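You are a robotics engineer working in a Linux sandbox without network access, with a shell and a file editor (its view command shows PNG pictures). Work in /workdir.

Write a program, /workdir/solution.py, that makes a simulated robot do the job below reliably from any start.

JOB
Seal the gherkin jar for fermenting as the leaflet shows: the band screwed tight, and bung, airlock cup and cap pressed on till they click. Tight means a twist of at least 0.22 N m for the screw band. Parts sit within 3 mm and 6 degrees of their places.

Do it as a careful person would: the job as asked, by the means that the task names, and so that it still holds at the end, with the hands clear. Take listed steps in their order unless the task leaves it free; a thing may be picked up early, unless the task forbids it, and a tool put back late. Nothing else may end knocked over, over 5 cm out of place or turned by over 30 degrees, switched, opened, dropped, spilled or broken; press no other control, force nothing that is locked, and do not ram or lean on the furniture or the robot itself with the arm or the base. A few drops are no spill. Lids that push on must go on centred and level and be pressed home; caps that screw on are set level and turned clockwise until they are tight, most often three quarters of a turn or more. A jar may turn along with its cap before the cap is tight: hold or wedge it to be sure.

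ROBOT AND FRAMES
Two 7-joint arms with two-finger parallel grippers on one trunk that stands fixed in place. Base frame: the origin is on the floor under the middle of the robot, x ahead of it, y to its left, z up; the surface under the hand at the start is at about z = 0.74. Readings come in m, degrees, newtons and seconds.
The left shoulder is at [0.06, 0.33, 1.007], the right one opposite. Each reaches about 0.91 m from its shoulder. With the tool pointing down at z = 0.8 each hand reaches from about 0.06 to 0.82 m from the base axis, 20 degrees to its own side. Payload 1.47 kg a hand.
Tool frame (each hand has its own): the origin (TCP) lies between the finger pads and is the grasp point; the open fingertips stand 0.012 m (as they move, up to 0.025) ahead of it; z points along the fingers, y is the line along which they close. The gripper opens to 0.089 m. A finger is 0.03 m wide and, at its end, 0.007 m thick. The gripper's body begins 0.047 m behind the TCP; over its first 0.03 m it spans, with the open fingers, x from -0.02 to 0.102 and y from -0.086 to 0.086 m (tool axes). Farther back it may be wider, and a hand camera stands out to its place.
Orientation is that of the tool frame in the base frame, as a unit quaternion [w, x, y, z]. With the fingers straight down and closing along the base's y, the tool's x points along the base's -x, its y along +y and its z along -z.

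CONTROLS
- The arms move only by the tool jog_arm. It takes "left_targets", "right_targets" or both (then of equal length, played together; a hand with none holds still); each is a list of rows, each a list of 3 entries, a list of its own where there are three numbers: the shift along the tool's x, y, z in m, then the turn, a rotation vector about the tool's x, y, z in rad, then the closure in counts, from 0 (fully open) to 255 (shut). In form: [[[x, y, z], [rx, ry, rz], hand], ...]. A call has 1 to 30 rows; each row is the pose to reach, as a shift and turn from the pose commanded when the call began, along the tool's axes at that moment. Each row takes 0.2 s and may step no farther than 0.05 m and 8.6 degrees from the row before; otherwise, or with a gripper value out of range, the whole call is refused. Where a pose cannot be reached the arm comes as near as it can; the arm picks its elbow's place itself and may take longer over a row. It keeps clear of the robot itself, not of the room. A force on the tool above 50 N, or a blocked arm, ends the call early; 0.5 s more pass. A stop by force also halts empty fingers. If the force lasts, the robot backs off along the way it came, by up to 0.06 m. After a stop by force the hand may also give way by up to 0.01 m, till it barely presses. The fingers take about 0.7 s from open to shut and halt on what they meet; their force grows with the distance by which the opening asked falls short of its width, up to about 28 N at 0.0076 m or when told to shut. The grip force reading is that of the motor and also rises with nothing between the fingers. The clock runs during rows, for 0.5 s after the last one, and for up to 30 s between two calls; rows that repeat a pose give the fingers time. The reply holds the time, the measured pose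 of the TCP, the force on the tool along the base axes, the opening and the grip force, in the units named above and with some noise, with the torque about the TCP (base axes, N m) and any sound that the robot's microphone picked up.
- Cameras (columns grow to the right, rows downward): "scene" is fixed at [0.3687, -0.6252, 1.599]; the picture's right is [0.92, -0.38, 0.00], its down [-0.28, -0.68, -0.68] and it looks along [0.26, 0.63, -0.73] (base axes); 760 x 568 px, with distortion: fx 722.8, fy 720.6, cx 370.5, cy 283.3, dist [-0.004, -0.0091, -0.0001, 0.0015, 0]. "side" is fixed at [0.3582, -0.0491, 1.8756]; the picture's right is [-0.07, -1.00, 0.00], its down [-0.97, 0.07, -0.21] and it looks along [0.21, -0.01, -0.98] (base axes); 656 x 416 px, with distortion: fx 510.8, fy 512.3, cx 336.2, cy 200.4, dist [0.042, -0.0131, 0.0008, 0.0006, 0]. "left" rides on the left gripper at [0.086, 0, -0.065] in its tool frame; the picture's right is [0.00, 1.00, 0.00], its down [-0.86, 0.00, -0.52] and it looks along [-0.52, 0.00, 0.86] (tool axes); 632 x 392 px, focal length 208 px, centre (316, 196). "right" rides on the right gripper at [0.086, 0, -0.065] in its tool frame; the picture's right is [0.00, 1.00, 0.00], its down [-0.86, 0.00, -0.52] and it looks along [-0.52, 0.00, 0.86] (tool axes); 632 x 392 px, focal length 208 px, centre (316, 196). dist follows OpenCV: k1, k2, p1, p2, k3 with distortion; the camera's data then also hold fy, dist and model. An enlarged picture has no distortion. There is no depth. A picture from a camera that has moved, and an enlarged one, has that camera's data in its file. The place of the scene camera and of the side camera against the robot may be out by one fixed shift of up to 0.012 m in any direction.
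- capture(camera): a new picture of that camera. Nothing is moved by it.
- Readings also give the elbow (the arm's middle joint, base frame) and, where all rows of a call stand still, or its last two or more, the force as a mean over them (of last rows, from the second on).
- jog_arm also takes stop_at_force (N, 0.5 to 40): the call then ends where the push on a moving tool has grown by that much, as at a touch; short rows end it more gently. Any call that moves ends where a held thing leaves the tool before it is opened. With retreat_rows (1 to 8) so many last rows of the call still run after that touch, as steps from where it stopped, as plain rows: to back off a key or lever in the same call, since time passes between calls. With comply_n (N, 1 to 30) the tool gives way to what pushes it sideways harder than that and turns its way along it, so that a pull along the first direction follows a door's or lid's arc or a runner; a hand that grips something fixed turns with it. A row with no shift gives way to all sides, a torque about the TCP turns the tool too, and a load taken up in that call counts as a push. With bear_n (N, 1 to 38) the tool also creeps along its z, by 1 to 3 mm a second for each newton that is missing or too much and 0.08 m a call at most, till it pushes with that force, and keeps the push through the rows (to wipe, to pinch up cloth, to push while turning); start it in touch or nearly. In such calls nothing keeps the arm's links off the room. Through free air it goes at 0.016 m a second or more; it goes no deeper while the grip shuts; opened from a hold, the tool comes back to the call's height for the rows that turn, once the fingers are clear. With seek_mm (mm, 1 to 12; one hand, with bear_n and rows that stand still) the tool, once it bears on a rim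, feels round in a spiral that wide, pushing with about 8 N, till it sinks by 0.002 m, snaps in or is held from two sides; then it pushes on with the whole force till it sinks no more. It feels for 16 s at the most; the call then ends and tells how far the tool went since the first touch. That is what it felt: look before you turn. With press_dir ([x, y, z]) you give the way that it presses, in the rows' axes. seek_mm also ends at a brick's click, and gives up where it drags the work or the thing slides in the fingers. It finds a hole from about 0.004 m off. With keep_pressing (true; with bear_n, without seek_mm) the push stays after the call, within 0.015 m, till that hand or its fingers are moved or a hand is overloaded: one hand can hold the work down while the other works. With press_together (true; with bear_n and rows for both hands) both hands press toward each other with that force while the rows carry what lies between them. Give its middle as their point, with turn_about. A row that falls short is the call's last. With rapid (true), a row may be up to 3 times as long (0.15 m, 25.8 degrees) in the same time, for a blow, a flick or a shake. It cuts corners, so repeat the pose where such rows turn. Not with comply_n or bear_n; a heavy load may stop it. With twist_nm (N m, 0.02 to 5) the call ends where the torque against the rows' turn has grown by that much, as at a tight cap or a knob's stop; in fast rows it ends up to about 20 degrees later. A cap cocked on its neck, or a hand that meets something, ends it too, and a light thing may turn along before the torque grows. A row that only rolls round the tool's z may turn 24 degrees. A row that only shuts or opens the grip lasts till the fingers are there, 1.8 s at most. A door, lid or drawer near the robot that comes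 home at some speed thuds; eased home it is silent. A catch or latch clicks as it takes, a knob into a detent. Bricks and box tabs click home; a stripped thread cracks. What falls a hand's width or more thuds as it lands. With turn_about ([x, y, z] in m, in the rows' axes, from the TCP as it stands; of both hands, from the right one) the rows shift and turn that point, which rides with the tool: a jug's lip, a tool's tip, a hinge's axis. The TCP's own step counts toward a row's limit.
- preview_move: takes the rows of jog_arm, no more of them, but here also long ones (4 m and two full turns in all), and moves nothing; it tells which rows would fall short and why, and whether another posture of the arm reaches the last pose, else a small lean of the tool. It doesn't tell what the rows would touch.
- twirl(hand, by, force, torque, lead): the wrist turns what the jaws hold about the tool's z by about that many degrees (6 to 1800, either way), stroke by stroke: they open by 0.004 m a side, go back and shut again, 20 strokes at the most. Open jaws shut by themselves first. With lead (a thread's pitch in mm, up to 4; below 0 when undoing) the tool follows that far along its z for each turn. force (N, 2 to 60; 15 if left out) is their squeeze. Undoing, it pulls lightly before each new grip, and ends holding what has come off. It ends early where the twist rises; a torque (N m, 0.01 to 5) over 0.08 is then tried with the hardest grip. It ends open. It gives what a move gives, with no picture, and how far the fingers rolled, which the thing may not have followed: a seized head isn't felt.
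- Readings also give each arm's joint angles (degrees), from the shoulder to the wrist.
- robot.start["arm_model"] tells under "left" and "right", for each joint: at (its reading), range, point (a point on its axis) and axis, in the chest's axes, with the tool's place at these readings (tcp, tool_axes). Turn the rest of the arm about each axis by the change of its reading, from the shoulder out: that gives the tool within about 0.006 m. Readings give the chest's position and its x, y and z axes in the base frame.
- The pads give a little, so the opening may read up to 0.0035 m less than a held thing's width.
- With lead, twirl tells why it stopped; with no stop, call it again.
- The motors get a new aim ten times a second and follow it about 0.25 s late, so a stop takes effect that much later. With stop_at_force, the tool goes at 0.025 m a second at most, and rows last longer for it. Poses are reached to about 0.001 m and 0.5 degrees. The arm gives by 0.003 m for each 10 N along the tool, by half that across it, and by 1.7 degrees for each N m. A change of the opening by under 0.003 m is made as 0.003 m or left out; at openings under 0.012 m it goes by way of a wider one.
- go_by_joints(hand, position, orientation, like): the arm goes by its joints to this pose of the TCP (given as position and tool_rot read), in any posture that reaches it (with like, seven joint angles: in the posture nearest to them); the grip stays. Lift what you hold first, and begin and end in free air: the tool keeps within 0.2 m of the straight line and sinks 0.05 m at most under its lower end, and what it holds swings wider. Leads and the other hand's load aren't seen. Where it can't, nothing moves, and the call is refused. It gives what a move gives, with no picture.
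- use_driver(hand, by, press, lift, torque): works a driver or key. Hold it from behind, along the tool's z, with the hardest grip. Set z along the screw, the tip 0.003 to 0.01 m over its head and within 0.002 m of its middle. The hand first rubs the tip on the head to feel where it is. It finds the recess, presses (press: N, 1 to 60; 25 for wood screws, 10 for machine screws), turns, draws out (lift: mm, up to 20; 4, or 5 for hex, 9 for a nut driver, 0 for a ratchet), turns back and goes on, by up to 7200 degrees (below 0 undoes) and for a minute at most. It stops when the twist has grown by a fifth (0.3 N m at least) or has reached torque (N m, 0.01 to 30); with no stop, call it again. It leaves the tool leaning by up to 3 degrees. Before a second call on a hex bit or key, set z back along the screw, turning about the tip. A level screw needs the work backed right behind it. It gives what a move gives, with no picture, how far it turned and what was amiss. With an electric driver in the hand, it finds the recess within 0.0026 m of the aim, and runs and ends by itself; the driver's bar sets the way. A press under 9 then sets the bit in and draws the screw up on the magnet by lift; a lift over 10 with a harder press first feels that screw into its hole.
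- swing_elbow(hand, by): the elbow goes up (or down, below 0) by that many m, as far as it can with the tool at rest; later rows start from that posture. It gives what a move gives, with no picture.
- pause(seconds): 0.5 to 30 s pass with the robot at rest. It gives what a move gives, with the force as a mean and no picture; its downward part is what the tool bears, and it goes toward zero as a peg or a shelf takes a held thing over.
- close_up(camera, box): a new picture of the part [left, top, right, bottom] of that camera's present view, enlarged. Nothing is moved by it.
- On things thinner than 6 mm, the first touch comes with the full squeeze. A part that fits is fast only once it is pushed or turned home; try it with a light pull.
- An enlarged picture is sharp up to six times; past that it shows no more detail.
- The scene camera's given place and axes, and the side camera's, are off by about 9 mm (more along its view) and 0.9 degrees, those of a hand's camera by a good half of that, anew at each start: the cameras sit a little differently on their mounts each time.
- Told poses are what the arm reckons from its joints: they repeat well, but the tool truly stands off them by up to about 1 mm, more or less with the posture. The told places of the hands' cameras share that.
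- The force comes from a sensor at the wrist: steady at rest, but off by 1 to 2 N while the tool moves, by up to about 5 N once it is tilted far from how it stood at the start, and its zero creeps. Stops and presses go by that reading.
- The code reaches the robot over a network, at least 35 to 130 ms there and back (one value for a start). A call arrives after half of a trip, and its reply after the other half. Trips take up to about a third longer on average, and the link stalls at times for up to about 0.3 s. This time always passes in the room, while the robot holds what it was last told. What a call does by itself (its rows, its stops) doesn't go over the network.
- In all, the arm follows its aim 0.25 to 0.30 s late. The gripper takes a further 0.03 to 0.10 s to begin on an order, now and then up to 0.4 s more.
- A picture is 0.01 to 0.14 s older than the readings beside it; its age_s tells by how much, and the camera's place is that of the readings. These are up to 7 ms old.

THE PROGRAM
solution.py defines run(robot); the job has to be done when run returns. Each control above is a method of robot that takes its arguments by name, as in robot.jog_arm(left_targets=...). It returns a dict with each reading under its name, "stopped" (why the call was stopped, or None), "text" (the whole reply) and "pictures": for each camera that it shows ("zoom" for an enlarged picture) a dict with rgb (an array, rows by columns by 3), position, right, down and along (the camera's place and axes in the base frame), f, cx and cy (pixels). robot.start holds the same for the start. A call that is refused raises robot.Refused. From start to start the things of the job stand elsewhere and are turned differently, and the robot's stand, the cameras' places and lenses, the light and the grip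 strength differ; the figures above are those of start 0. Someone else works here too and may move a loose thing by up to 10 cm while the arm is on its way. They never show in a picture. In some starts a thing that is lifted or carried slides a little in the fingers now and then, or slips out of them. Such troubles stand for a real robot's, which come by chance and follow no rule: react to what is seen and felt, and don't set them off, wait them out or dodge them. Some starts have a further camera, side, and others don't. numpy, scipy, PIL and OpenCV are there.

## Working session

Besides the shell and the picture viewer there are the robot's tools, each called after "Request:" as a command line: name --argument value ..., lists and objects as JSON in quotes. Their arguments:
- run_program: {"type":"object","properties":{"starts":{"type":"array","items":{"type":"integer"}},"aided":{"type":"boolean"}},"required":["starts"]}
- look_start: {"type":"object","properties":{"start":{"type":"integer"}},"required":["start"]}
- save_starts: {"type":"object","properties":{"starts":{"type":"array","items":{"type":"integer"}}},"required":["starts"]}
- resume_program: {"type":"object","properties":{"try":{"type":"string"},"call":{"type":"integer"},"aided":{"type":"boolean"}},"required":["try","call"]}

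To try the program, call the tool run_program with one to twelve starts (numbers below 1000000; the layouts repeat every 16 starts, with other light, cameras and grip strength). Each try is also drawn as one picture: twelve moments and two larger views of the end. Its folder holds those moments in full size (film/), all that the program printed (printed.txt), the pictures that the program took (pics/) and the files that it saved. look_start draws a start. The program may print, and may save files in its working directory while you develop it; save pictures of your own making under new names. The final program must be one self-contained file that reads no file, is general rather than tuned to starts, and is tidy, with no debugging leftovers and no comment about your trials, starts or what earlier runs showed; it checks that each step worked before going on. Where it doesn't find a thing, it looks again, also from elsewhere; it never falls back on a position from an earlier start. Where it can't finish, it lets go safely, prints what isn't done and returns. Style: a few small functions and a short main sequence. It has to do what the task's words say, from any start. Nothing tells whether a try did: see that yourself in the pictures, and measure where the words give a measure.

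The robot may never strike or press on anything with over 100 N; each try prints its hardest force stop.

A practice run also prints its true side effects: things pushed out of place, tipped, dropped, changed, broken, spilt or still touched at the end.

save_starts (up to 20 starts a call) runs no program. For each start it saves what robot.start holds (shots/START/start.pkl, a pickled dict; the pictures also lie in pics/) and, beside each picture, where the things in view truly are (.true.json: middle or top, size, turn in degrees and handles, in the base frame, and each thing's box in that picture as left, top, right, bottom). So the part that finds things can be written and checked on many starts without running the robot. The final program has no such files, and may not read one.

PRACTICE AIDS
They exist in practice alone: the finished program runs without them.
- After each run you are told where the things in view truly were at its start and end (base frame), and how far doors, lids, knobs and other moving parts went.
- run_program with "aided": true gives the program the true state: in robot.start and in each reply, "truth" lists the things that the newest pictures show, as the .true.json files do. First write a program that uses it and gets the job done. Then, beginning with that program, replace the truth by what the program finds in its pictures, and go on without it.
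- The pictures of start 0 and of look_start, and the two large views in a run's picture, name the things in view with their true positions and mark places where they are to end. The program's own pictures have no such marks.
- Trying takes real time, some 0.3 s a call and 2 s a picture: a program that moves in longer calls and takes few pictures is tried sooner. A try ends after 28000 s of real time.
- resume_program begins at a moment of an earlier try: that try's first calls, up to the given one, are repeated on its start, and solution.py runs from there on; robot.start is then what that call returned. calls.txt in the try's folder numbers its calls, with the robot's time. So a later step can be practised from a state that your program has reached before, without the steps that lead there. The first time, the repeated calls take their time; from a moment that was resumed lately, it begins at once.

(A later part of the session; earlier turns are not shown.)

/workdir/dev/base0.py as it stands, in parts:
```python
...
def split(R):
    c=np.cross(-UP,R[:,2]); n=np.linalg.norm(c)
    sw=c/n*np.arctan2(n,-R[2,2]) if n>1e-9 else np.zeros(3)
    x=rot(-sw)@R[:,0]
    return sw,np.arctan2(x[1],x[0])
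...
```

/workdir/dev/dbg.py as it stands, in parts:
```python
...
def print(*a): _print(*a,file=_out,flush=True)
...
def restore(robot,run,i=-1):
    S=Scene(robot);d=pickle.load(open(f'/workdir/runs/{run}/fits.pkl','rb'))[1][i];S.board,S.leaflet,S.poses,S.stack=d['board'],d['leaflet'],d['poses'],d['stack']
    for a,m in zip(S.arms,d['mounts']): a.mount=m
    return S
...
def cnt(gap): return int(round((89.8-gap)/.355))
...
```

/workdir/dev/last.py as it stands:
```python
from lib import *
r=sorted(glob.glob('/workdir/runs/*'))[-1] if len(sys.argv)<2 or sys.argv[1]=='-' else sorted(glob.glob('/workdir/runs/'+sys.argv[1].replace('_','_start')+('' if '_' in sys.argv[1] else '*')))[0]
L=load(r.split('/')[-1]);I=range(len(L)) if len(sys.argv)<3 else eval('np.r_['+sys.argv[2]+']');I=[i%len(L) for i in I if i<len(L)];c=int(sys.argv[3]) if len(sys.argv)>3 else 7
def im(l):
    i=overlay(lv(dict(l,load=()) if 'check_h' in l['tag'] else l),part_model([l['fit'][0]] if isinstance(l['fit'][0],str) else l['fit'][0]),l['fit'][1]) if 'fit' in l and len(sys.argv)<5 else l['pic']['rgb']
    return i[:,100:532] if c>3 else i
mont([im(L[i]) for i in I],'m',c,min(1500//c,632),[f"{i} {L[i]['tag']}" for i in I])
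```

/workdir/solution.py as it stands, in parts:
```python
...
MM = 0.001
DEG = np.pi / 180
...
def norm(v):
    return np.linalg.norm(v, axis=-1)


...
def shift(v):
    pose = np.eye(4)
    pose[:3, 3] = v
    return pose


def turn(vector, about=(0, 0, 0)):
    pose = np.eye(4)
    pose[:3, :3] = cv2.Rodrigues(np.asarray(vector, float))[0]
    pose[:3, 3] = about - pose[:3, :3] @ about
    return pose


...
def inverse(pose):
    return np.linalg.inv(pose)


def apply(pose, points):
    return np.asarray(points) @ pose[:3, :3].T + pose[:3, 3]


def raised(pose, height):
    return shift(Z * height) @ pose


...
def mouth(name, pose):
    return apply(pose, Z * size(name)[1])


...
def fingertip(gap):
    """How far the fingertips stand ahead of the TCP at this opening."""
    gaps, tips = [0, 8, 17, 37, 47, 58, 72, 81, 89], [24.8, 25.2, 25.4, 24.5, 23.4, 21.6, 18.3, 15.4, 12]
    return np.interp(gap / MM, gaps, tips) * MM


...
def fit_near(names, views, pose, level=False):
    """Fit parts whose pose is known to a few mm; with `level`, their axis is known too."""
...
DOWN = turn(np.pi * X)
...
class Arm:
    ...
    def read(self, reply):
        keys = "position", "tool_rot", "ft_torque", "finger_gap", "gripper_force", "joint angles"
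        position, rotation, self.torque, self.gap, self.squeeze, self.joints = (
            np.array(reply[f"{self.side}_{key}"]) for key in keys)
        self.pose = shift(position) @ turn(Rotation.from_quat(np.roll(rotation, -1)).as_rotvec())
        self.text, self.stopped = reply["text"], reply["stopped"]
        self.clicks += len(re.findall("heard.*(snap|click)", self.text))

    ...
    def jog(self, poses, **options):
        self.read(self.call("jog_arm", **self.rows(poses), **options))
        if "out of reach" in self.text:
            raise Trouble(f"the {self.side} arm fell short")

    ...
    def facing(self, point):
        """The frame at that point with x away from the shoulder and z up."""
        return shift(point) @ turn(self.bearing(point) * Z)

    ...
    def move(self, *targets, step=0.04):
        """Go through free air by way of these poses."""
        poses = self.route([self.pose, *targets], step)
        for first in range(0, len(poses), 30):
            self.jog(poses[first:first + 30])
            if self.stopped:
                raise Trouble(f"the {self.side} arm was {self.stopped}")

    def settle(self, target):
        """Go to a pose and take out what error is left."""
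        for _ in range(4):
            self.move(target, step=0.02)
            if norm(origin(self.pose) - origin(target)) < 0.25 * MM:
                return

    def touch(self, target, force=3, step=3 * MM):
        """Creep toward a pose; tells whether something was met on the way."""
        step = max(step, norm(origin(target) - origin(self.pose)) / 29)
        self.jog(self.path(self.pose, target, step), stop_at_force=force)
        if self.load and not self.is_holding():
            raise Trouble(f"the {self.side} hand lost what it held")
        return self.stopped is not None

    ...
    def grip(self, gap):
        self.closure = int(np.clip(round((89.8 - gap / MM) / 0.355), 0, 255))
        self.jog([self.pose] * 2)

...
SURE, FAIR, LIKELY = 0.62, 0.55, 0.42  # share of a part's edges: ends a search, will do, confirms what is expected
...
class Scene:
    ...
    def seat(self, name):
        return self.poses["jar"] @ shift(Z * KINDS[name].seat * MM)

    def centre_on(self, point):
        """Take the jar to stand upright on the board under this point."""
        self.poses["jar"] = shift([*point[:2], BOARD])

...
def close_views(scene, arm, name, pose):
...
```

```bash
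cd /workdir && cat > dev/q0.py <<'E'
def slide(arm, top, way, twists, depth=0.003, gap=0.003, ramp=12):
    hover = arm.pose
    hand = arm.facing(top + way / 2) @ turn(-twists[-1] / 2 * DEG * Z) @ DOWN @ turn(45 * DEG * Y) @ shift([0.0155, 0, -fingertip(0)])
    arm.grip(gap)
    arm.move(raised(hand, 0.04)); arm.settle(raised(hand, 0.01))
    arm.touch(raised(hand, -0.003), force=2, step=0.5 * MM)
    p = apply(inverse(arm.pose), top); g = arm.gap
    arm.jog([raised(arm.pose, -depth)] * 3); f0 = arm.reply[arm.side + '_wrist_force'][2]
    arm.jog([shift(min((k + 1) / ramp, 1) * way) @ turn(a * DEG * Z, top) @ arm.pose for k, a in enumerate(twists)])
    st = bool(arm.stopped); f1 = arm.reply[arm.side + '_wrist_force'][2]; e = apply(arm.pose, p) - top - way
    arm.jog([raised(arm.pose, 0.002 * k) for k in range(1, 8)])
    arm.move(raised(arm.pose, 0.03), hover)
    arm.grip(0.03)
    return f'g {g*1e3:.1f} F {f0:.1f} {f1:.1f} hand err {(e[:2]*1e3).round(1)}' + ' STOP' * st
def where(S, arm):
    views = close_views(S, arm, "bell", S.seat("bell"))
    return [mouth(n, fit_near([n], views, S.seat(n), level=True).pose) for n in ("bell", "cup")]
def bench(robot, run, state, V, n):
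    S = restore(robot, run, state); S.stack.append('bell')
    arm = max(S.arms, key=lambda a: a.pose[0, 3]); arm.closure = cnt(30)
    rng = np.random.default_rng(1); top, c = where(S, arm); S.centre_on(c)
    for name, kw in V.items():
        E = []
        for k in range(n):
            a = rng.uniform(0, 7); off = (top - c) * [1, 1, 0]
            goal = 0 * X if norm(off) > 1.4 * MM else 2.2 * MM * np.array([np.cos(a), np.sin(a), 0])
            r = slide(arm, top, goal - off, **kw); top, c = where(S, arm); e = (top - c - goal)[:2] * 1e3; E.append(norm(e))
            print('RES', name, 'off', (off[:2] * 1e3).round(1), 'way', ((goal - off)[:2] * 1e3).round(1), r, 'err', e.round(1))
        _print(name, np.round(E, 1))
E
cat > dev/q1.py <<'E'
def run(robot):
    k = np.arange(1, 25)
    bench(robot, '065_start2006', 6, {
        'now': dict(twists=np.minimum(np.arange(1, 16) / 12, 1) * 30),
        'wig15x1': dict(twists=np.r_[15 * np.sin(k / 24 * 2 * np.pi), 0, 0], ramp=18),
        'wig12x2': dict(twists=np.r_[12 * np.sin(k / 12 * 2 * np.pi), 0, 0], ramp=16),
        'wig12x2deep': dict(twists=np.r_[12 * np.sin(k / 12 * 2 * np.pi), 0, 0], ramp=16, depth=0.006)}, 7)
E
cat src/*.py dev/q0.py dev/q1.py dev/dbg.py > solution.py
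```

```text
(no output)
```

Request:
resume_program --try "065_start2006" --call 569 --aided true

```text
start 2006: the program ran to its end; ended at 1699 s after 505 calls; force stops 0; side effects: none; picture: runs/066_start2006/film.png
truly, at the start (base frame, m): gherkin jar middle [0.67, 0.037, 0.829], turned -107.0 degrees; pickle weight middle [0.496, 0.229, 0.751], turned -68.0 degrees; rubber jar seal middle [0.604, 0.303, 0.759], turned -147.0 degrees; holed jar lid middle [0.751, 0.137, 0.764], turned 90.0 degrees; airlock bell middle [0.75, -0.159, 0.777], turned 76.0 degrees; screw band middle [0.769, 0.378, 0.763], turned 13.0 degrees; rubber bung middle [0.502, -0.079, 0.75], turned -147.0 degrees; airlock cup middle [0.766, -0.024, 0.771], turned 106.0 degrees; airlock cap middle [0.501, 0.11, 0.747], turned -170.0 degrees; pickling board middle [0.66, 0.1, 0.755], turned -90.0 degrees
truly, at the end (base frame, m): gherkin jar middle [0.592, 0.041, 0.829], turned -107.0 degrees; pickle weight middle [0.593, 0.041, 0.889], turned -89.0 degrees; rubber jar seal middle [0.592, 0.041, 0.902], turned -178.0 degrees; holed jar lid middle [0.591, 0.04, 0.911], turned 80.0 degrees; airlock bell middle [0.592, 0.042, 0.969], turned -133.0 degrees; screw band middle [0.592, 0.041, 0.903], turned 143.0 degrees; rubber bung middle [0.591, 0.04, 0.921], turned -158.0 degrees; airlock cup middle [0.591, 0.04, 0.956], turned 160.0 degrees; airlock cap middle [0.501, 0.11, 0.747], turned -170.0 degrees; pickling board middle [0.66, 0.1, 0.755], turned -90.0 degrees
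now [2.  2.9 3.4 1.7 2.  1.3 1.4]
wig15x1 [0.6 2.  2.2 1.9 1.3 1.1 0.7]
wig12x2 [2.5 3.7 1.5 2.1 2.2 1.4 1.3]
wig12x2deep [2.1 4.4 1.5 1.4 0.7 2.8 1.8]
```

```bash
cd /workdir && grep RES $(ls -d runs/* | tail -1)/out.txt | cut -c5-
```

```text
now off [-0.4  1.4] way [ 0.4 -1.4] g 2.1 F 5.0 4.8 hand err [-0.3  0.7] err [-2.   0.2]
now off [-2.   0.2] way [ 2.  -0.2] g 3.2 F 3.6 4.3 hand err [-0.5 -0.7] err [-2.8 -1. ]
now off [-2.8 -1. ] way [2.8 1. ] g 3.5 F 3.4 4.1 hand err [-0.2 -1.2] err [-2.9 -1.9]
now off [-2.9 -1.9] way [2.9 1.9] g 3.5 F 3.7 4.3 hand err [0.2 0.3] err [0.3 1.6]
now off [0.3 1.6] way [-0.3 -1.6] g 3.5 F 3.6 3.6 hand err [-0.2 -0.2] err [-1.  -1.7]
now off [-1.  -1.7] way [1.  1.7] g 3.2 F 4.6 4.1 hand err [ 0.4 -0. ] err [-1.3 -0.3]
now off [-1.3 -0.3] way [ 3.2 -0.7] g 3.5 F 4.0 3.3 hand err [ 0.1 -0.8] err [-1.4 -0.3]
wig15x1 off [ 0.6 -1.3] way [-0.6  1.3] g 3.2 F 3.1 3.8 hand err [0.8 0.3] err [0.5 0.2]
wig15x1 off [0.5 0.2] way [-2.2 -1.6] g 0.0 F 2.5 3.9 hand err [0.7 1.3] err [1.  1.7]
wig15x1 off [-0.7  0.3] way [2.8 0.1] g 3.5 F 3.4 3.7 hand err [ 0.5 -0. ] err [-1.8 -1.3]
wig15x1 off [ 0.4 -0.9] way [ 0.8 -1. ] g 3.8 F 3.4 3.0 hand err [0.6 0.3] err [-0.9 -1.6]
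wig15x1 off [ 0.2 -3.5] way [-0.2  3.5] g 0.0 F 2.2 3.5 hand err [ 0.4 -0.4] err [ 0.5 -1.3]
wig15x1 off [ 0.5 -1.3] way [-2.   2.9] g 2.4 F 3.7 4.1 hand err [-0.   0.4] err [ 1.  -0.2]
wig15x1 off [-0.4  1.4] way [ 0.4 -1.4] g 2.8 F 3.1 3.6 hand err [0.4 0.7] err [-0.4  0.5]
wig12x2 off [-0.4  0.5] way [-0.7  1.4] g 3.2 F 3.3 4.8 hand err [0.5 0.2] err [1.6 1.9]
wig12x2 off [0.4 3.8] way [-0.4 -3.8] g 0.0 F 0.7 2.0 hand err [0.5 3.4] STOP err [0.5 3.7]
wig12x2 off [0.5 3.7] way [-0.5 -3.7] g 0.0 F 3.6 3.9 hand err [ 0.8 -0.2] err [ 1.5 -0.1]
wig12x2 off [ 1.5 -0.1] way [-1.5  0.1] g 3.2 F 5.4 5.1 hand err [ 0.5 -0.7] err [-0.1 -2.1]
wig12x2 off [-0.1 -2.1] way [0.1 2.1] g 3.2 F 3.8 3.4 hand err [ 1. -0.] err [1.2 1.9]
wig12x2 off [1.2 1.9] way [-1.2 -1.9] g 2.8 F 3.8 4.7 hand err [ 0.3 -0. ] err [-0.8 -1.2]
wig12x2 off [-0.8 -1.2] way [0.8 1.2] g 2.8 F 3.2 4.6 hand err [ 0.3 -0.6] err [-0.5 -1.2]
wig12x2deep off [-0.5 -1.2] way [-0.3  3.2] g 2.4 F 6.3 6.5 hand err [ 1.5 -0.8] err [ 1.6 -1.4]
wig12x2deep off [0.7 0.6] way [-2.8 -1.2] g 3.8 F 6.3 6.6 hand err [ 1.1 -0.1] err [3.5 2.6]
wig12x2deep off [1.4 2. ] way [-1.4 -2. ] g 0.0 F 6.7 6.3 hand err [ 1.2 -0.7] err [1.5 0.4]
wig12x2deep off [1.5 0.4] way [-1.5 -0.4] g 3.5 F 5.9 5.8 hand err [ 1.1 -1.1] err [ 0.4 -1.3]
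wig12x2deep off [ 0.4 -1.3] way [-0.4  1.3] g 0.0 F 6.7 6.8 hand err [ 0.2 -1. ] err [ 0.5 -0.4]
wig12x2deep off [ 0.5 -0.4] way [-2.3 -1. ] g 3.8 F 6.1 6.7 hand err [ 1.  -0.2] err [2.2 1.7]
wig12x2deep off [0.5 0.3] way [-1.3  1.7] g 0.0 F 6.2 5.9 hand err [ 1.  -0.9] err [ 1.7 -0.7]
```

```bash
cd /workdir && awk '$2>1103 && $2<1122' runs/065_start1017/calls.txt | tr '\n' ';'; cat > dev/q1.py <<'E'
def run(robot):
    k = np.arange(1, 25)
    bench(robot, '065_start1017', 7, {
        'wig15x1': dict(twists=np.r_[15 * np.sin(k / 24 * 2 * np.pi), 0, 0], ramp=18),
        'now': dict(twists=np.minimum(np.arange(1, 16) / 12, 1) * 30),
        'wig20fast': dict(twists=np.r_[20 * np.sin(k[:16] / 16 * 2 * np.pi), 0, 0], ramp=12),
        'wig25x1': dict(twists=np.r_[25 * np.sin(k / 24 * 2 * np.pi), 0, 0], ramp=18),
        'wig15light': dict(twists=np.r_[15 * np.sin(k / 24 * 2 * np.pi), 0, 0], ramp=18, depth=0.001)}, 12)
E
cat src/*.py dev/q0.py dev/q1.py dev/dbg.py > solution.py; grep "^==" runs/065_start1017/out.txt
```

```text
722 1104.2 s jog_arm;723 1105.2 s jog_arm;724 1105.5 s preview_move;725 1107.7 s jog_arm;726 1107.8 s close_up;727 1110.1 s jog_arm;728 1110.2 s close_up;729 1111.2 s jog_arm;730 1111.9 s preview_move;731 1114.1 s jog_arm;732 1114.2 s close_up;733 1116.5 s jog_arm;734 1116.6 s close_up;735 1117.4 s jog_arm;736 1119.5 s jog_arm;== weight state 0 t 143.6
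== weight state 1 t 276.9
== seal state 2 t 353.6
== lid state 3 t 456.3
== band state 4 t 584.6
== bung state 5 t 819.0
== cup state 6 t 945.9
== bell state 7 t 1049.4
== bell state 8 t 1264.7
== cap state 9 t 1309.8
== cap state 10 t 1388.5
```

Request:
resume_program --try "065_start1017" --call 729 --aided true

```text
start 1017: the program ran to its end; ended at 2885 s after 1073 calls; force stops 0; side effects: none; picture: runs/067_start1017/film.png
truly, at the start (base frame, m): gherkin jar middle [0.682, -0.017, 0.829], turned 167.0 degrees; pickle weight middle [0.513, 0.271, 0.759], turned -65.0 degrees; rubber jar seal middle [0.492, 0.171, 0.745], turned -108.0 degrees; holed jar lid middle [0.801, -0.032, 0.757], turned -117.0 degrees; airlock bell middle [0.736, -0.304, 0.777], turned -107.0 degrees; screw band middle [0.794, 0.212, 0.76], turned 16.0 degrees; rubber bung middle [0.534, -0.372, 0.75], turned -29.0 degrees; airlock cup middle [0.669, 0.154, 0.771], turned -38.0 degrees; airlock cap middle [0.499, -0.254, 0.747], turned -28.0 degrees; pickling board middle [0.657, -0.027, 0.755], turned -90.0 degrees
truly, at the end (base frame, m): gherkin jar middle [0.611, -0.011, 0.829], turned 166.0 degrees; pickle weight middle [0.612, -0.012, 0.889], turned -137.0 degrees; rubber jar seal middle [0.611, -0.011, 0.902], turned -129.0 degrees; holed jar lid middle [0.611, -0.011, 0.911], turned -99.0 degrees; airlock bell middle [0.712, -0.078, 0.765], turned -126.0 degrees; screw band middle [0.611, -0.011, 0.903], turned 149.0 degrees; rubber bung middle [0.611, -0.011, 0.921], turned -5.0 degrees; airlock cup middle [0.275, -0.11, 0.757], turned 107.0 degrees; airlock cap middle [0.499, -0.254, 0.747], turned -28.0 degrees; pickling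 board middle [0.657, -0.027, 0.755], turned -90.0 degrees
wig15x1 [10.5  1.1  2.   1.8  3.5  2.2  4.7  1.2  3.9  2.3  9.7  7.5]
now [ 8.2  3.   4.1  8.6  9.4  8.8  9.7 10.4  9.3  9.6  9.7  6.1]
wig20fast [ 9.   9.7  9.8  9.   3.2  3.1 11.1  2.8  5.4  2.9  2.4  9.4]
wig25x1 [ 9.   9.2  1.1 14.   6.2  6.8  6.7  6.2  2.4  4.3  5.4  7. ]
wig15light [4.  4.1 5.1 5.4 4.6 5.3 5.  3.  9.4 4.4 4.  9.1]
```

```bash
cd /workdir && grep RES $(ls -d runs/* | tail -1)/out.txt | grep -E "wig15x1|wig25|STOP" | cut -c5-
```

```text
wig15x1 off [-6.5 -2.4] way [6.5 2.4] g 3.1 F 2.8 3.2 hand err [-0.4  0.3] err [-8.1 -6.6]
wig15x1 off [-8.1 -6.6] way [8.1 6.6] g 4.0 F 2.9 2.9 hand err [-0.3  0.9] err [-0.8  0.8]
wig15x1 off [-0.8  0.8] way [2.  1.1] g 4.0 F -0.3 -0.7 hand err [0.4 0.8] err [-0.6 -1.9]
wig15x1 off [ 0.6 -0.1] way [1.5 0.8] g 4.0 F -0.4 -0.4 hand err [0.6 0.5] err [-1.4 -1.2]
wig15x1 off [ 0.6 -0.4] way [-1.9  2.2] g 4.0 F 0.0 -0.5 hand err [-0.1  0.1] err [ 3.3 -1. ]
wig15x1 off [2.1 0.8] way [-2.1 -0.8] g 4.0 F 0.1 -0.3 hand err [0.1 0.4] err [-2.1 -0.6]
wig15x1 off [-2.1 -0.6] way [2.1 0.6] g 4.0 F -0.3 -0.4 hand err [0.7 0.2] err [-3.9  2.6]
wig15x1 off [-3.9  2.6] way [ 3.9 -2.6] g 4.3 F -0.4 -0.5 hand err [-0.7  0.3] err [-1.1 -0.3]
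wig15x1 off [-1.1 -0.3] way [-0.5 -1.2] g 2.8 F -0.5 -0.5 hand err [-0.8 -0.3] err [-3.3  2. ]
wig15x1 off [-5.   0.6] way [ 5.  -0.6] g 3.1 F -0.4 -0.3 hand err [ 0.2 -0.1] err [1.7 1.5]
wig15x1 off [1.7 1.5] way [-1.7 -1.5] g 2.8 F 0.0 -0.6 hand err [-0.5  0.5] err [ 0.7 -9.6]
wig15x1 off [ 0.7 -9.6] way [-0.7  9.6] g 3.1 F -0.2 -0.2 hand err [-0.2 -0.1] err [-4.8 -5.8]
wig25x1 off [-8.9 -3.1] way [8.9 3.1] g 3.1 F 0.7 0.4 hand err [ 0.1 -0. ] err [-8.8 -1.9]
wig25x1 off [-8.8 -1.9] way [8.8 1.9] g 4.0 F 0.5 0.7 hand err [-0.1  0. ] err [-8.6 -3.3]
wig25x1 off [-8.6 -3.3] way [8.6 3.3] g 4.3 F 0.6 0.3 hand err [-0.   0.6] err [-0.9 -0.7]
wig25x1 off [-0.9 -0.7] way [2.9 1.7] g 2.8 F 0.6 0.7 hand err [ 0.4 -0.2] err [-13.   -5.2]
wig25x1 off [-11.   -4.2] way [11.   4.2] g 3.7 F 0.6 0.5 hand err [ 0.  -0.4] err [-6.1  0.6]
wig25x1 off [-6.1  0.6] way [ 6.1 -0.6] g 3.7 F 0.8 0.8 hand err [-0.5  0. ] err [-6.2 -2.9]
wig25x1 off [-6.2 -2.9] way [6.2 2.9] g 3.1 F 0.7 0.6 hand err [-0.7  0.1] err [-6. -3.]
wig25x1 off [-6. -3.] way [6. 3.] g 4.3 F 0.5 0.5 hand err [-0.4  0.3] err [-5.4 -3.1]
wig25x1 off [-5.4 -3.1] way [5.4 3.1] g 2.8 F 0.4 0.5 hand err [-0.6 -0.1] err [-2.4  0.2]
wig25x1 off [-2.4  0.2] way [ 2.4 -0.2] g 3.7 F 0.5 0.6 hand err [0.4 0.3] err [-4.3  0.3]
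wig25x1 off [-4.3  0.3] way [ 4.3 -0.3] g 2.8 F 0.5 0.5 hand err [0.  0.4] err [-5.3  1.1]
wig25x1 off [-5.3  1.1] way [ 5.3 -1.1] g 4.0 F 0.8 0.6 hand err [-0.7  0.1] err [-6.4 -3. ]
```

```bash
cd /workdir && cp final_v1.py solution.py && head -34 runs/067_start1017/out.txt | cut -c1-210; echo; awk '/^==/{part=$2} part=="bell"' runs/065_start1017/out.txt | grep -E "^  #" | head -8 | cut -c1-150; cd dev && python last.py 067 0:8 4
```

```text
  #0 where bell [611.7  -8.8 957. ] d [ -0.1   0.9 -12. ] tilt 0.0 da 0.0 sh 0.64 0.4s
  #0 where cup [618.2  -6.4 948.5] d [ 6.4  3.3 -7.5] tilt 0.0 da 0.0 sh 0.18 0.3s
1143 slide<bench left -8.4 r [ 615.9   -9.  1010.4] F [ 2.3 -1.2 -0.4] T [0.22 0.2  0.2 ] gap 0.004 0.0 ['stopped in row 4 (right hand): the held thing left the tool']
  #2 where bell [613.1 -12.  956.5] d [ -5.1  -5.6 -12.5] tilt 0.0 da 0.0 sh 0.63 0.3s
  #2 where cup [621.2  -5.4 949.3] d [ 3.   1.  -6.7] tilt 0.0 da 0.0 sh 0.18 0.3s
RES wig15x1 off [-6.5 -2.4] way [6.5 2.4] g 3.1 F 2.8 3.2 hand err [-0.4  0.3] err [-8.1 -6.6]
1172 slide<bench left -8.2 r [ 618.8   -5.4 1010. ] F [ 2.4 -0.9 -0.6] T [0.19 0.2  0.17] gap 0.004 0.0 ['stopped in row 5 (right hand): the held thing left the tool']
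  #4 where bell [622.   -8.8 967.5] d [ 3.8 -2.4 -1.5] tilt 0.0 da 0.0 sh 0.30 0.3s
  #4 where cup [622.8  -9.5 948. ] d [ 4.6 -3.2 -8. ] tilt 0.0 da 0.0 sh 0.20 0.2s
RES wig15x1 off [-8.1 -6.6] way [8.1 6.6] g 4.0 F 2.9 2.9 hand err [-0.3  0.9] err [-0.8  0.8]
  #6 where bell [619.9  -9.5 963.8] d [ 1.7 -3.1 -5.2] tilt 0.0 da 0.0 sh 0.28 0.3s
  #6 where cup [619.3  -9.4 948.3] d [ 1.1 -3.  -7.7] tilt 0.0 da 0.0 sh 0.17 0.3s
RES wig15x1 off [-0.8  0.8] way [2.  1.1] g 4.0 F -0.3 -0.7 hand err [0.4 0.8] err [-0.6 -1.9]
  #8 where bell [619.4 -10.2 962.4] d [ 1.2 -3.8 -6.6] tilt 0.0 da 0.0 sh 0.29 0.3s
  #8 where cup [618.8  -9.8 946.2] d [ 0.6 -3.4 -9.8] tilt 0.0 da 0.0 sh 0.20 0.3s
RES wig15x1 off [ 0.6 -0.1] way [1.5 0.8] g 4.0 F -0.4 -0.4 hand err [0.6 0.5] err [-1.4 -1.2]
  #10 where bell [621.   -9.7 965.1] d [ 2.8 -3.3 -3.9] tilt 0.0 da 0.0 sh 0.29 0.4s
  #10 where cup [618.9 -10.5 946.4] d [ 0.7 -4.1 -9.6] tilt 0.0 da 0.0 sh 0.20 0.3s
RES wig15x1 off [ 0.6 -0.4] way [-1.9  2.2] g 4.0 F 0.0 -0.5 hand err [-0.1  0.1] err [ 3.3 -1. ]
  #12 where bell [620.1 -10.  963.9] d [ 1.9 -3.6 -5.1] tilt 0.0 da 0.0 sh 0.26 0.3s
  #12 where cup [622.3  -9.5 947.3] d [ 4.1 -3.1 -8.7] tilt 0.0 da 0.0 sh 0.18 0.3s
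RES wig15x1 off [2.1 0.8] way [-2.1 -0.8] g 4.0 F 0.1 -0.3 hand err [0.1 0.4] err [-2.1 -0.6]
  #14 where bell [619.   -8.  961.3] d [ 0.8 -1.6 -7.7] tilt 0.0 da 0.0 sh 0.29 0.3s
  #14 where cup [622.9 -10.6 947. ] d [ 4.7 -4.2 -9. ] tilt 0.0 da 0.0 sh 0.21 0.3s
RES wig15x1 off [-2.1 -0.6] way [2.1 0.6] g 4.0 F -0.3 -0.4 hand err [0.7 0.2] err [-3.9  2.6]
  #16 where bell [622.3 -11.1 959.8] d [ 4.1 -4.7 -9.2] tilt 0.0 da 0.0 sh 0.31 0.3s
  #16 where cup [623.5 -10.8 947.9] d [ 5.3 -4.4 -8.1] tilt 0.0 da 0.0 sh 0.20 0.3s
RES wig15x1 off [-3.9  2.6] way [ 3.9 -2.6] g 4.3 F -0.4 -0.5 hand err [-0.7  0.3] err [-1.1 -0.3]
  #18 where bell [619.4 -10.6 963.7] d [ 1.2 -4.2 -5.3] tilt 0.0 da 0.0 sh 0.25 0.3s
  #18 where cup [624.4 -11.2 951.3] d [ 6.2 -4.9 -4.7] tilt 0.0 da 0.0 sh 0.19 0.3s
RES wig15x1 off [-1.1 -0.3] way [-0.5 -1.2] g 2.8 F -0.5 -0.5 hand err [-0.8 -0.3] err [-3.3  2. ]
  #20 where bell [617.7 -10.1 960.6] d [-0.5 -3.8 -8.4] tilt 0.0 da 0.0 sh 0.27 0.3s
  #20 where cup [615.9 -11.6 950.4] d [-2.3 -5.2 -5.6] tilt 0.0 da 0.0 sh 0.17 0.2s
RES wig15x1 off [-5.   0.6] way [ 5.  -0.6] g 3.1 F -0.4 -0.3 hand err [ 0.2 -0.1] err [1.7 1.5]

  #125 sight cup [612.1  -9.9 955.8] d [ 0.3 -0.1 -0.2] tilt 0.5 da 0.5 sh 0.81 0.8s
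  #127 sight bell [ 737.4 -303.3  778.1] d [-0.7 -0.9 -0.3] tilt 0.3 da 0.0 sh 0.98 0.3s
  #129 check_hold bell [ 6.2 -0.  29. ] d [-0.8 -0.   0.4] tilt 179.7 da 0.3 sh 0.97 0.2s
  #130 check_hold bell [ 6.3  0.  29. ] d [ 0.  0. -0.] tilt 179.8 da 0.1 sh 0.98 0.2s
  #131 sight bell [610.5 -11.8 969.8] d [-1.3 -2.   0.8] tilt 4.7 da 4.7 sh 0.86 0.5s
  #133 <genexpr> bell [609.6 -10.5 969.3] d [-2.2 -0.7  0.3] tilt 0.0 da 0.0 sh 0.97 0.3s
  #133 <genexpr> cup [611.7  -9.7 956.3] d [-0.   0.1  0.3] tilt 0.0 da 0.0 sh 0.78 0.2s
  #135 <genexpr> bell [610.1  -8.8 969.3] d [-1.6  1.   0.3] tilt 0.0 da 0.0 sh 0.93 0.3s
```

View /workdir/pics/m.png

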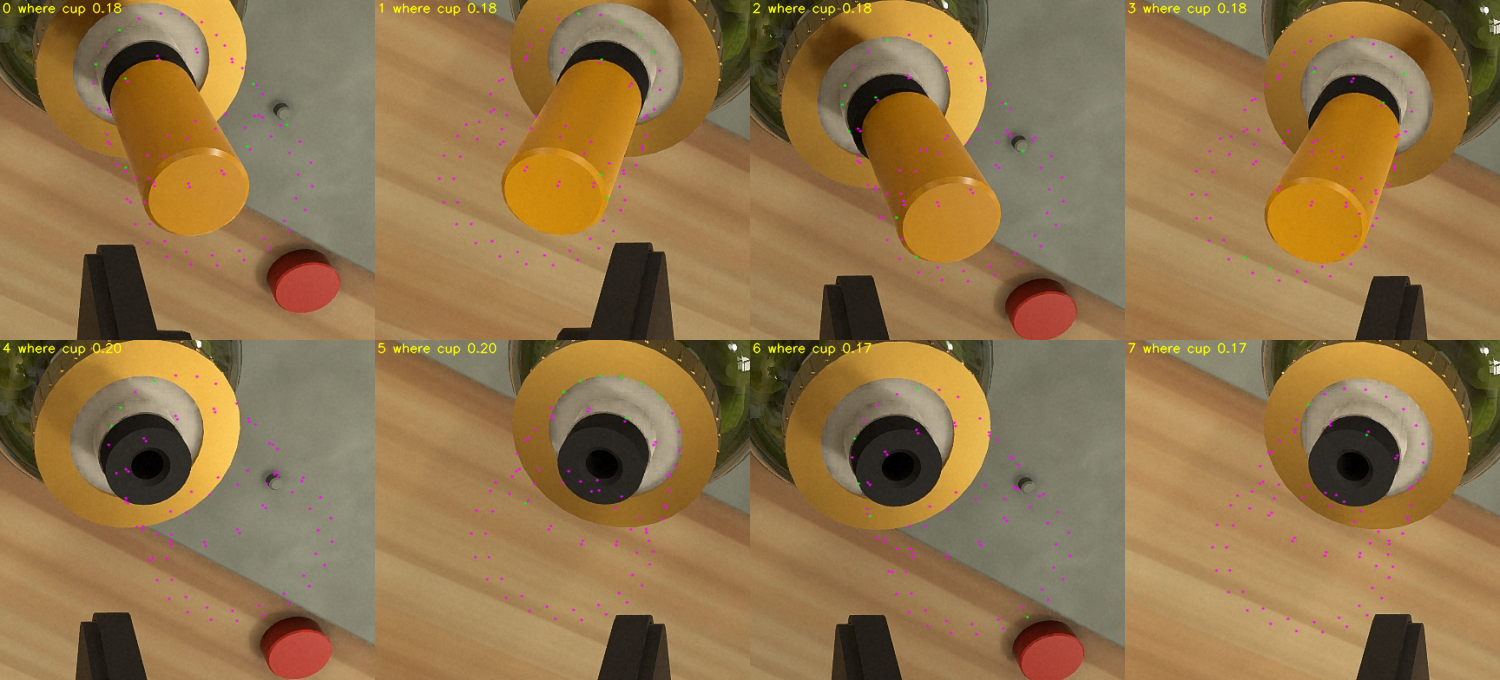

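```bash
cd /workdir && grep -E "^==|touch<slide" runs/065_start73/out.txt | cut -c1-60; t=$(grep -m1 "touch<slide" runs/065_start73/out.txt | cut -d' ' -f1); awk -v t=$t '$2>t-27 && $2<t-8' runs/065_start73/calls.txt | tr '\n' ';'
python - <<'E'
s=open('dev/q0.py').read()
s=s.replace('''    return [mouth(n, fit_near([n], views, S.seat(n), level=True).pose) for n in ("bell", "cup")]''','''    F = {n: fit_near([n], views, S.seat(n), level=True) for n in ("bell", "cup")}
    assert min(f.share for f in F.values()) > LIKELY, 'not seen'
    return [mouth(n, f.pose) for n, f in F.items()]''')
open('dev/q0.py','w').write(s)
E
sed -i "s/'065_start1017', 7/'065_start73', 7/; s/}, 12)/}, 10)/" dev/q1.py; cat src/*.py dev/q0.py dev/q1.py dev/dbg.py > solution.py
echo; grep -h "<genexpr>" runs/052*/out.txt runs/065*/out.txt | awk '{print $3,$(NF-1)}' | sort | awk '!s[$1]++'
```

```text
== weight state 0 t 134.6
== seal state 1 t 256.2
== lid state 2 t 359.3
== band state 3 t 497.4
== band state 4 t 569.4
== bung state 5 t 760.0
== cup state 6 t 886.0
== bell state 7 t 985.6
1060 touch<slide_bell left 1.5 r [ 609.7  -11.4 1019.2] F [0
== cap state 8 t 1079.6
669 1034.8 s jog_arm;670 1036.5 s jog_arm;671 1037.7 s jog_arm;672 1039.4 s jog_arm;673 1040.4 s jog_arm;674 1040.6 s preview_move;675 1042.2 s jog_arm;676 1042.4 s close_up;677 1044.0 s jog_arm;678 1044.1 s close_up;679 1044.9 s jog_arm;680 1045.7 s preview_move;681 1047.3 s jog_arm;682 1047.4 s close_up;683 1049.0 s jog_arm;684 1049.1 s close_up;685 1050.0 s jog_arm;686 1051.8 s jog_arm;
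bell 0.77
cup 0.65
```

Request:
resume_program --try "065_start73" --call 679 --aided true

```text
start 73: the program ran to its end; ended at 2536 s after 903 calls; force stops 0; side effects: none; picture: runs/068_start73/film.png
truly, at the start (base frame, m): gherkin jar middle [0.682, -0.017, 0.829], turned 167.0 degrees; pickle weight middle [0.513, 0.271, 0.759], turned -65.0 degrees; rubber jar seal middle [0.492, 0.171, 0.745], turned -108.0 degrees; holed jar lid middle [0.801, -0.032, 0.757], turned -117.0 degrees; airlock bell middle [0.736, -0.304, 0.777], turned -107.0 degrees; screw band middle [0.794, 0.212, 0.76], turned 16.0 degrees; rubber bung middle [0.534, -0.372, 0.75], turned -29.0 degrees; airlock cup middle [0.669, 0.154, 0.771], turned -38.0 degrees; airlock cap middle [0.499, -0.254, 0.747], turned -28.0 degrees; pickling board middle [0.657, -0.027, 0.755], turned -90.0 degrees
truly, at the end (base frame, m): gherkin jar middle [0.616, -0.008, 0.829], turned 166.0 degrees; pickle weight middle [0.617, -0.008, 0.889], turned -81.0 degrees; rubber jar seal middle [0.616, -0.008, 0.902], turned -133.0 degrees; holed jar lid middle [0.617, -0.008, 0.911], turned -104.0 degrees; airlock bell middle [0.617, -0.008, 0.969], turned 54.0 degrees; screw band middle [0.616, -0.008, 0.903], turned 166.0 degrees; rubber bung middle [0.617, -0.008, 0.921], turned -2.0 degrees; airlock cup middle [0.617, -0.008, 0.956], turned 170.0 degrees; airlock cap middle [0.499, -0.254, 0.747], turned -28.0 degrees; pickling board middle [0.657, -0.027, 0.755], turned -90.0 degrees
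wig15x1 [1.8 2.8 1.7 2.7 0.9 1.1 2.4 3.1 1.  2.1]
now [3.2 1.6 0.7 1.8 1.7 2.3 1.4 1.  1.5 2.9]
wig20fast [1.1 0.6 2.8 3.2 1.8 2.6 2.2 3.1 2.  1.1]
wig25x1 [1.1 3.2 2.2 2.2 1.4 3.5 0.3 1.1 0.9 4.4]
wig15light [0.5 0.2 1.  0.4 2.1 2.5 0.7 1.5 2.2 0.4]
```

```bash
cd /workdir && grep RES $(ls -d runs/* | tail -1)/out.txt | grep -E "wig15x1|wig25|STOP" | cut -c5-
```

```text
wig15x1 off [ 0.2 -1.7] way [-0.2  1.7] g 2.7 F 3.6 3.8 hand err [ 0.2 -0.2] err [-1.4  1.2]
wig15x1 off [-1.4  1.2] way [ 1.4 -1.2] g 3.2 F 3.7 4.1 hand err [0.4 0.6] err [-1.4  2.4]
wig15x1 off [-1.4  2.4] way [ 1.4 -2.4] g 3.6 F 4.2 4.1 hand err [0.7 0.6] err [ 0.9 -1.4]
wig15x1 off [ 0.9 -1.4] way [-0.9  1.4] g 3.6 F 4.1 3.7 hand err [-0.1 -0.1] err [ 1.4 -2.4]
wig15x1 off [ 1.4 -2.4] way [-1.4  2.4] g 0.0 F 3.6 4.1 hand err [0.8 0.1] err [ 0.1 -0.9]
wig15x1 off [ 0.1 -0.9] way [-2.3  1.3] g 2.7 F 3.9 4.3 hand err [ 0.  -0.4] err [ 0.6 -0.9]
wig15x1 off [-1.5 -0.5] way [1.5 0.5] g 3.6 F 3.7 4.0 hand err [-0.2 -0. ] err [-1.6  1.8]
wig15x1 off [-1.6  1.8] way [ 1.6 -1.8] g 4.0 F 4.0 4.1 hand err [ 0.4 -0.5] err [ 0.7 -3. ]
wig15x1 off [ 0.7 -3. ] way [-0.7  3. ] g 0.0 F 4.0 3.9 hand err [ 1.  -0.6] err [ 0.4 -0.9]
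wig15x1 off [ 0.4 -0.9] way [1.7 1.3] g 3.6 F 4.0 4.2 hand err [ 0.8 -0. ] err [ 1.5 -1.5]
wig20fast off [ 0.7 -2.1] way [-0.7  2.1] g 9.7 F 4.9 2.0 hand err [-1.3  2.2] STOP err [-2.2  2.2]
wig25x1 off [-1.  -0.6] way [-1.  -0.4] g 2.7 F 4.3 3.9 hand err [0.7 0.5] err [ 0.5 -1. ]
wig25x1 off [-1.5 -2. ] way [1.5 2. ] g 2.7 F 4.5 5.2 hand err [-0.2  0.8] err [-1.8  2.7]
wig25x1 off [-1.8  2.7] way [ 1.8 -2.7] g 10.1 F 4.1 5.1 hand err [-0.9  0.6] err [-1.2  1.8]
wig25x1 off [-1.2  1.8] way [ 1.2 -1.8] g 3.6 F 4.3 4.9 hand err [0.2 0.3] err [-1.2  1.8]
wig25x1 off [-1.2  1.8] way [ 1.2 -1.8] g 0.8 F 4.1 4.7 hand err [-0.5  0.2] err [ 0.2 -1.4]
wig25x1 off [ 0.2 -1.4] way [2.  1.7] g 0.0 F 4.4 5.1 hand err [0.1 1. ] err [-0.1 -3.5]
wig25x1 off [ 2.1 -3.2] way [-2.1  3.2] g 3.6 F 4.8 5.1 hand err [-0.   0.9] err [-0.3 -0.1]
wig25x1 off [-0.3 -0.1] way [-1.6 -1.1] g 0.0 F 4.1 4.6 hand err [-0.1  0.8] err [0.2 1.1]
wig25x1 off [-1.6 -0.1] way [1.6 0.1] g 1.7 F 4.5 4.8 hand err [ 0.1 -0.1] err [-0.6 -0.7]
wig25x1 off [-0.6 -0.7] way [2.6 1.6] g 0.0 F 3.5 3.2 hand err [-1.2 -0.8] STOP err [-1.4 -4.1]
```

```bash
cd /workdir && grep RES $(ls -d runs/* | tail -1)/out.txt | grep -E "light" | cut -c5-; cat > dev/q1.py <<'E'
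def run(robot):
    k = np.arange(1, 25)
    left = robot.start['left_position'][0] > robot.start['right_position'][0]
    bench(robot, *(('065_start2006', 6) if left else ('065_start73', 7)), {
        'wig15light': dict(twists=np.r_[15 * np.sin(k / 24 * 2 * np.pi), 0, 0], ramp=18, depth=0.001),
        'nowlight': dict(twists=np.minimum(np.arange(1, 16) / 12, 1) * 30, depth=0.001),
        'wig8light': dict(twists=np.r_[8 * np.sin(k / 24 * 2 * np.pi), 0, 0], ramp=18, depth=0.001),
        'straight': dict(twists=np.zeros(15), depth=0.001)}, 10)
E
cat src/*.py dev/q0.py dev/q1.py dev/dbg.py > solution.py
```

```text
wig15light off [ 0.6 -3.2] way [-0.6  3.2] g 2.3 F 2.8 3.5 hand err [-0.1  0.5] err [-0.5 -0.1]
wig15light off [-0.5 -0.1] way [ 2.6 -0.5] g 0.0 F 3.2 4.2 hand err [-0.1 -0.1] err [-0.2 -0. ]
wig15light off [ 1.9 -0.7] way [-1.9  0.7] g 0.0 F 3.6 3.6 hand err [-0.3  1.2] err [-0.3  1. ]
wig15light off [-0.3  1. ] way [-0.2  1.2] g 0.0 F 3.2 4.0 hand err [0.1 0.2] err [0.1 0.4]
wig15light off [-0.5  2.5] way [ 0.5 -2.5] g 0.0 F 3.0 3.7 hand err [-0.5  0.7] err [-0.6  2. ]
wig15light off [-0.6  2. ] way [ 0.6 -2. ] g 3.6 F 3.2 4.2 hand err [ 0.1 -0. ] err [-2.2  1.3]
wig15light off [-2.2  1.3] way [ 2.2 -1.3] g 0.0 F 3.3 4.0 hand err [-0.7  0. ] err [-0.6  0.3]
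wig15light off [-0.6  0.3] way [ 1.8 -2.1] g 2.7 F 3.1 4.0 hand err [-0.8  0.2] err [ 0.2 -1.5]
wig15light off [ 1.4 -3.4] way [-1.4  3.4] g 0.0 F 2.9 4.1 hand err [ 0.2 -0. ] err [-0.7  2. ]
wig15light off [-0.7  2. ] way [ 0.7 -2. ] g 3.2 F 3.1 4.2 hand err [ 0.  -1.1] err [-0.4 -0.2]
```

Request:
resume_program --try "065_start73" --call 679 --aided true

```text
start 73: the program ran to its end; ended at 2232 s after 723 calls; force stops 0; side effects: none; picture: runs/069_start73/film.png
truly, at the start (base frame, m): gherkin jar middle [0.682, -0.017, 0.829], turned 167.0 degrees; pickle weight middle [0.513, 0.271, 0.759], turned -65.0 degrees; rubber jar seal middle [0.492, 0.171, 0.745], turned -108.0 degrees; holed jar lid middle [0.801, -0.032, 0.757], turned -117.0 degrees; airlock bell middle [0.736, -0.304, 0.777], turned -107.0 degrees; screw band middle [0.794, 0.212, 0.76], turned 16.0 degrees; rubber bung middle [0.534, -0.372, 0.75], turned -29.0 degrees; airlock cup middle [0.669, 0.154, 0.771], turned -38.0 degrees; airlock cap middle [0.499, -0.254, 0.747], turned -28.0 degrees; pickling board middle [0.657, -0.027, 0.755], turned -90.0 degrees
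truly, at the end (base frame, m): gherkin jar middle [0.616, -0.008, 0.829], turned 166.0 degrees; holed jar lid middle [0.617, -0.008, 0.911], turned -105.0 degrees; airlock bell middle [0.614, -0.005, 0.969], turned 122.0 degrees; screw band middle [0.616, -0.008, 0.903], turned 166.0 degrees; rubber bung middle [0.617, -0.008, 0.921], turned -3.0 degrees; airlock cup middle [0.617, -0.008, 0.956], turned 170.0 degrees; airlock cap middle [0.499, -0.254, 0.747], turned -28.0 degrees; pickling board middle [0.657, -0.027, 0.755], turned -90.0 degrees
wig15light [2.4 0.6 2.4 0.7 1.5 0.1 1.2 0.3 2.1 3.6]
nowlight [0.4 1.6 1.9 1.7 3.4 3.  1.5 3.1 2.5 3. ]
wig8light [2.6 1.5 2.3 2.8 2.1 1.8 2.6 1.9 2.6 0.8]
straight [1.4 3.  5.1 3.6 3.5 3.4 3.8 3.7 3.7 3.6]
```

Request:
resume_program --try "065_start2006" --call 569 --aided true

```text
start 2006: the program ran to its end; ended at 2047 s after 711 calls; force stops 0; side effects: none; picture: runs/070_start2006/film.png
truly, at the start (base frame, m): gherkin jar middle [0.67, 0.037, 0.829], turned -107.0 degrees; pickle weight middle [0.496, 0.229, 0.751], turned -68.0 degrees; rubber jar seal middle [0.604, 0.303, 0.759], turned -147.0 degrees; holed jar lid middle [0.751, 0.137, 0.764], turned 90.0 degrees; airlock bell middle [0.75, -0.159, 0.777], turned 76.0 degrees; screw band middle [0.769, 0.378, 0.763], turned 13.0 degrees; rubber bung middle [0.502, -0.079, 0.75], turned -147.0 degrees; airlock cup middle [0.766, -0.024, 0.771], turned 106.0 degrees; airlock cap middle [0.501, 0.11, 0.747], turned -170.0 degrees; pickling board middle [0.66, 0.1, 0.755], turned -90.0 degrees
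truly, at the end (base frame, m): gherkin jar middle [0.592, 0.041, 0.829], turned -107.0 degrees; pickle weight middle [0.593, 0.041, 0.889], turned -89.0 degrees; rubber jar seal middle [0.592, 0.041, 0.902], turned -178.0 degrees; holed jar lid middle [0.591, 0.04, 0.911], turned 80.0 degrees; airlock bell middle [0.589, 0.037, 0.969], turned -116.0 degrees; screw band middle [0.592, 0.041, 0.903], turned 143.0 degrees; rubber bung middle [0.591, 0.04, 0.921], turned -158.0 degrees; airlock cup middle [0.591, 0.04, 0.956], turned 160.0 degrees; airlock cap middle [0.501, 0.11, 0.747], turned -170.0 degrees; pickling board middle [0.66, 0.1, 0.755], turned -90.0 degrees
wig15light [1.5 1.8 0.8 2.4 2.2 1.7 1.5 0.9 1.7 2.9]
nowlight [1.9 2.6 1.8 0.8 3.  1.2 1.9 1.  1.2 1.9]
wig8light [0.5 0.8 2.6 2.1 1.6 2.9 1.  4.3 1.9 3.3]
straight [3.6 3.6 3.5 3.5 3.6 3.6 3.6 3.7 3.6 3.7]
```

```bash
cd /workdir && cat > dev/qs.py <<'E'
import glob,re,sys,numpy as np,collections
D=collections.defaultdict(list)
for r in sys.argv[1:]:
    for l in open(glob.glob(f'/workdir/runs/{r}_*/out.txt')[0]):
        if l.startswith('RES'):
            off,way,he,e=[np.array(x.split(),float) for x in re.findall(r'\[([^\]]*)\]',l)];u=way/np.linalg.norm(way)
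            D[l.split()[1]].append((np.linalg.norm(e),np.linalg.norm(off+way)<.2,e@u,e@[-u[1],u[0]],np.linalg.norm(way),he@u))
for k,v in D.items():
    v=np.array(v);c=v[v[:,1]>0]
    print(f'{k:12} n {len(v)} mean {v[:,0].mean():.1f} along {v[:,2].mean():.1f}+-{v[:,2].std():.1f} (hand {v[:,5].mean():.1f}) across {v[:,3].mean():.1f}+-{v[:,3].std():.1f} way {v[:,4].mean():.1f} | centring',c[:,0].round(1))
E
python dev/qs.py 066 068 069 070
```

```text
now          n 17 mean 1.9 along -0.7+-1.6 (hand -0.5) across -0.6+-1.0 way 2.6 | centring [2.  3.  3.5 1.6 2.  1.3 3.2 1.6 0.7 2.2 1.4 1.  3. ]
wig15x1      n 17 mean 1.7 along -0.5+-1.4 (hand -0.1) across -0.2+-1.1 way 2.3 | centring [0.5 1.4 0.6 1.8 2.8 1.7 2.8 0.9 2.4 3.1 1. ]
wig12x2      n 7 mean 2.1 along -0.1+-1.8 (hand -0.6) across 0.0+-1.4 way 2.3 | centring [3.7 1.5 2.1 2.2 1.4 1.3]
wig12x2deep  n 7 mean 2.1 along -1.7+-1.3 (hand -0.9) across -0.3+-1.0 way 2.3 | centring [1.6 1.4 0.6]
wig20fast    n 10 mean 2.1 along -0.2+-1.9 (hand -0.2) across 0.0+-1.1 way 2.4 | centring [1.1 2.8 3.2 1.8 2.5 2.2 3.1 2.  1.2]
wig25x1      n 10 mean 2.0 along -0.9+-1.5 (hand -0.2) across -0.3+-1.6 way 2.4 | centring [3.2 2.2 2.2 1.4 0.3 0.9]
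wig15light   n 30 mean 1.5 along -0.3+-1.2 (hand 0.1) across -0.4+-1.2 way 2.4 | centring [0.5 1.  2.1 2.6 0.7 2.1 0.4 2.4 0.6 0.8 0.1 0.3 3.6 1.5 1.8 0.7 1.7 1.6
 0.9 2.9]
nowlight     n 20 mean 2.0 along -0.6+-1.6 (hand -0.2) across -0.1+-1.3 way 2.5 | centring [0.4 1.8 1.7 3.4 3.  1.5 3.1 2.5 3.1 1.9 2.6 1.8 0.8 1.2 1.2]
wig8light    n 20 mean 2.1 along -0.5+-1.8 (hand -0.2) across -0.3+-1.3 way 2.4 | centring [2.6 1.5 2.3 2.8 2.1 1.8 2.5 1.8 2.6 0.8 0.5 2.5 2.1 1.6 2.9 1.  2.  3.2]
straight     n 20 mean 3.6 along -3.5+-0.6 (hand -1.1) across -0.1+-0.4 way 3.4 | centring [3.6 3.5 3.5 3.7 3.7 3.7 3.7 3.6 3.6 3.5 3.5 3.6 3.7 3.6 3.6 3.7 3.6]
```

```bash
cd /workdir && cat > dev/q1.py <<'E'
def run(robot):
    k = np.arange(1, 25)
    left = robot.start['left_position'][0] > robot.start['right_position'][0]
    bench(robot, *(('065_start2006', 6) if left else ('065_start73', 7)), {
        'shutwig': dict(twists=np.r_[15 * np.sin(k / 24 * 2 * np.pi), 0, 0], ramp=18, depth=0.001, gap=-0.001),
        'shutnow': dict(twists=np.minimum(np.arange(1, 16) / 12, 1) * 30, depth=0.001, gap=-0.001),
        'zerowig': dict(twists=np.r_[15 * np.sin(k / 24 * 2 * np.pi), 0, 0], ramp=18, depth=0.001, gap=0)}, 10)
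E
cat src/*.py dev/q0.py dev/q1.py dev/dbg.py > solution.py
```

```text
(no output)
```

Request:
resume_program --try "065_start2006" --call 569 --aided true

```text
start 2006: the program ran to its end; ended at 1764 s after 538 calls; force stops 0; side effects: none; picture: runs/071_start2006/film.png
truly, at the start (base frame, m): gherkin jar middle [0.67, 0.037, 0.829], turned -107.0 degrees; pickle weight middle [0.496, 0.229, 0.751], turned -68.0 degrees; rubber jar seal middle [0.604, 0.303, 0.759], turned -147.0 degrees; holed jar lid middle [0.751, 0.137, 0.764], turned 90.0 degrees; airlock bell middle [0.75, -0.159, 0.777], turned 76.0 degrees; screw band middle [0.769, 0.378, 0.763], turned 13.0 degrees; rubber bung middle [0.502, -0.079, 0.75], turned -147.0 degrees; airlock cup middle [0.766, -0.024, 0.771], turned 106.0 degrees; airlock cap middle [0.501, 0.11, 0.747], turned -170.0 degrees; pickling board middle [0.66, 0.1, 0.755], turned -90.0 degrees
truly, at the end (base frame, m): gherkin jar middle [0.592, 0.041, 0.829], turned -107.0 degrees; holed jar lid middle [0.591, 0.04, 0.911], turned 80.0 degrees; airlock bell middle [0.593, 0.041, 0.969], turned 165.0 degrees; screw band middle [0.592, 0.041, 0.903], turned 143.0 degrees; rubber bung middle [0.591, 0.04, 0.921], turned -158.0 degrees; airlock cup middle [0.591, 0.04, 0.956], turned 160.0 degrees; airlock cap middle [0.501, 0.11, 0.747], turned -170.0 degrees; pickling board middle [0.66, 0.1, 0.755], turned -90.0 degrees; fermenting jar leaflet middle [0.93, -0.136, 0.873], turned -89.0 degrees
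shutwig [0.6 0.3 0.6 0.7 0.8 0.2 0.7 0.9 0.8 0.2]
shutnow [0.7 0.9 1.2 1.2 0.6 0.3 0.8 0.7 0.9 0.4]
zerowig [0.7 0.6 0.2 0.5 1.1 1.2 1.1 0.5 0.9 0.1]
```

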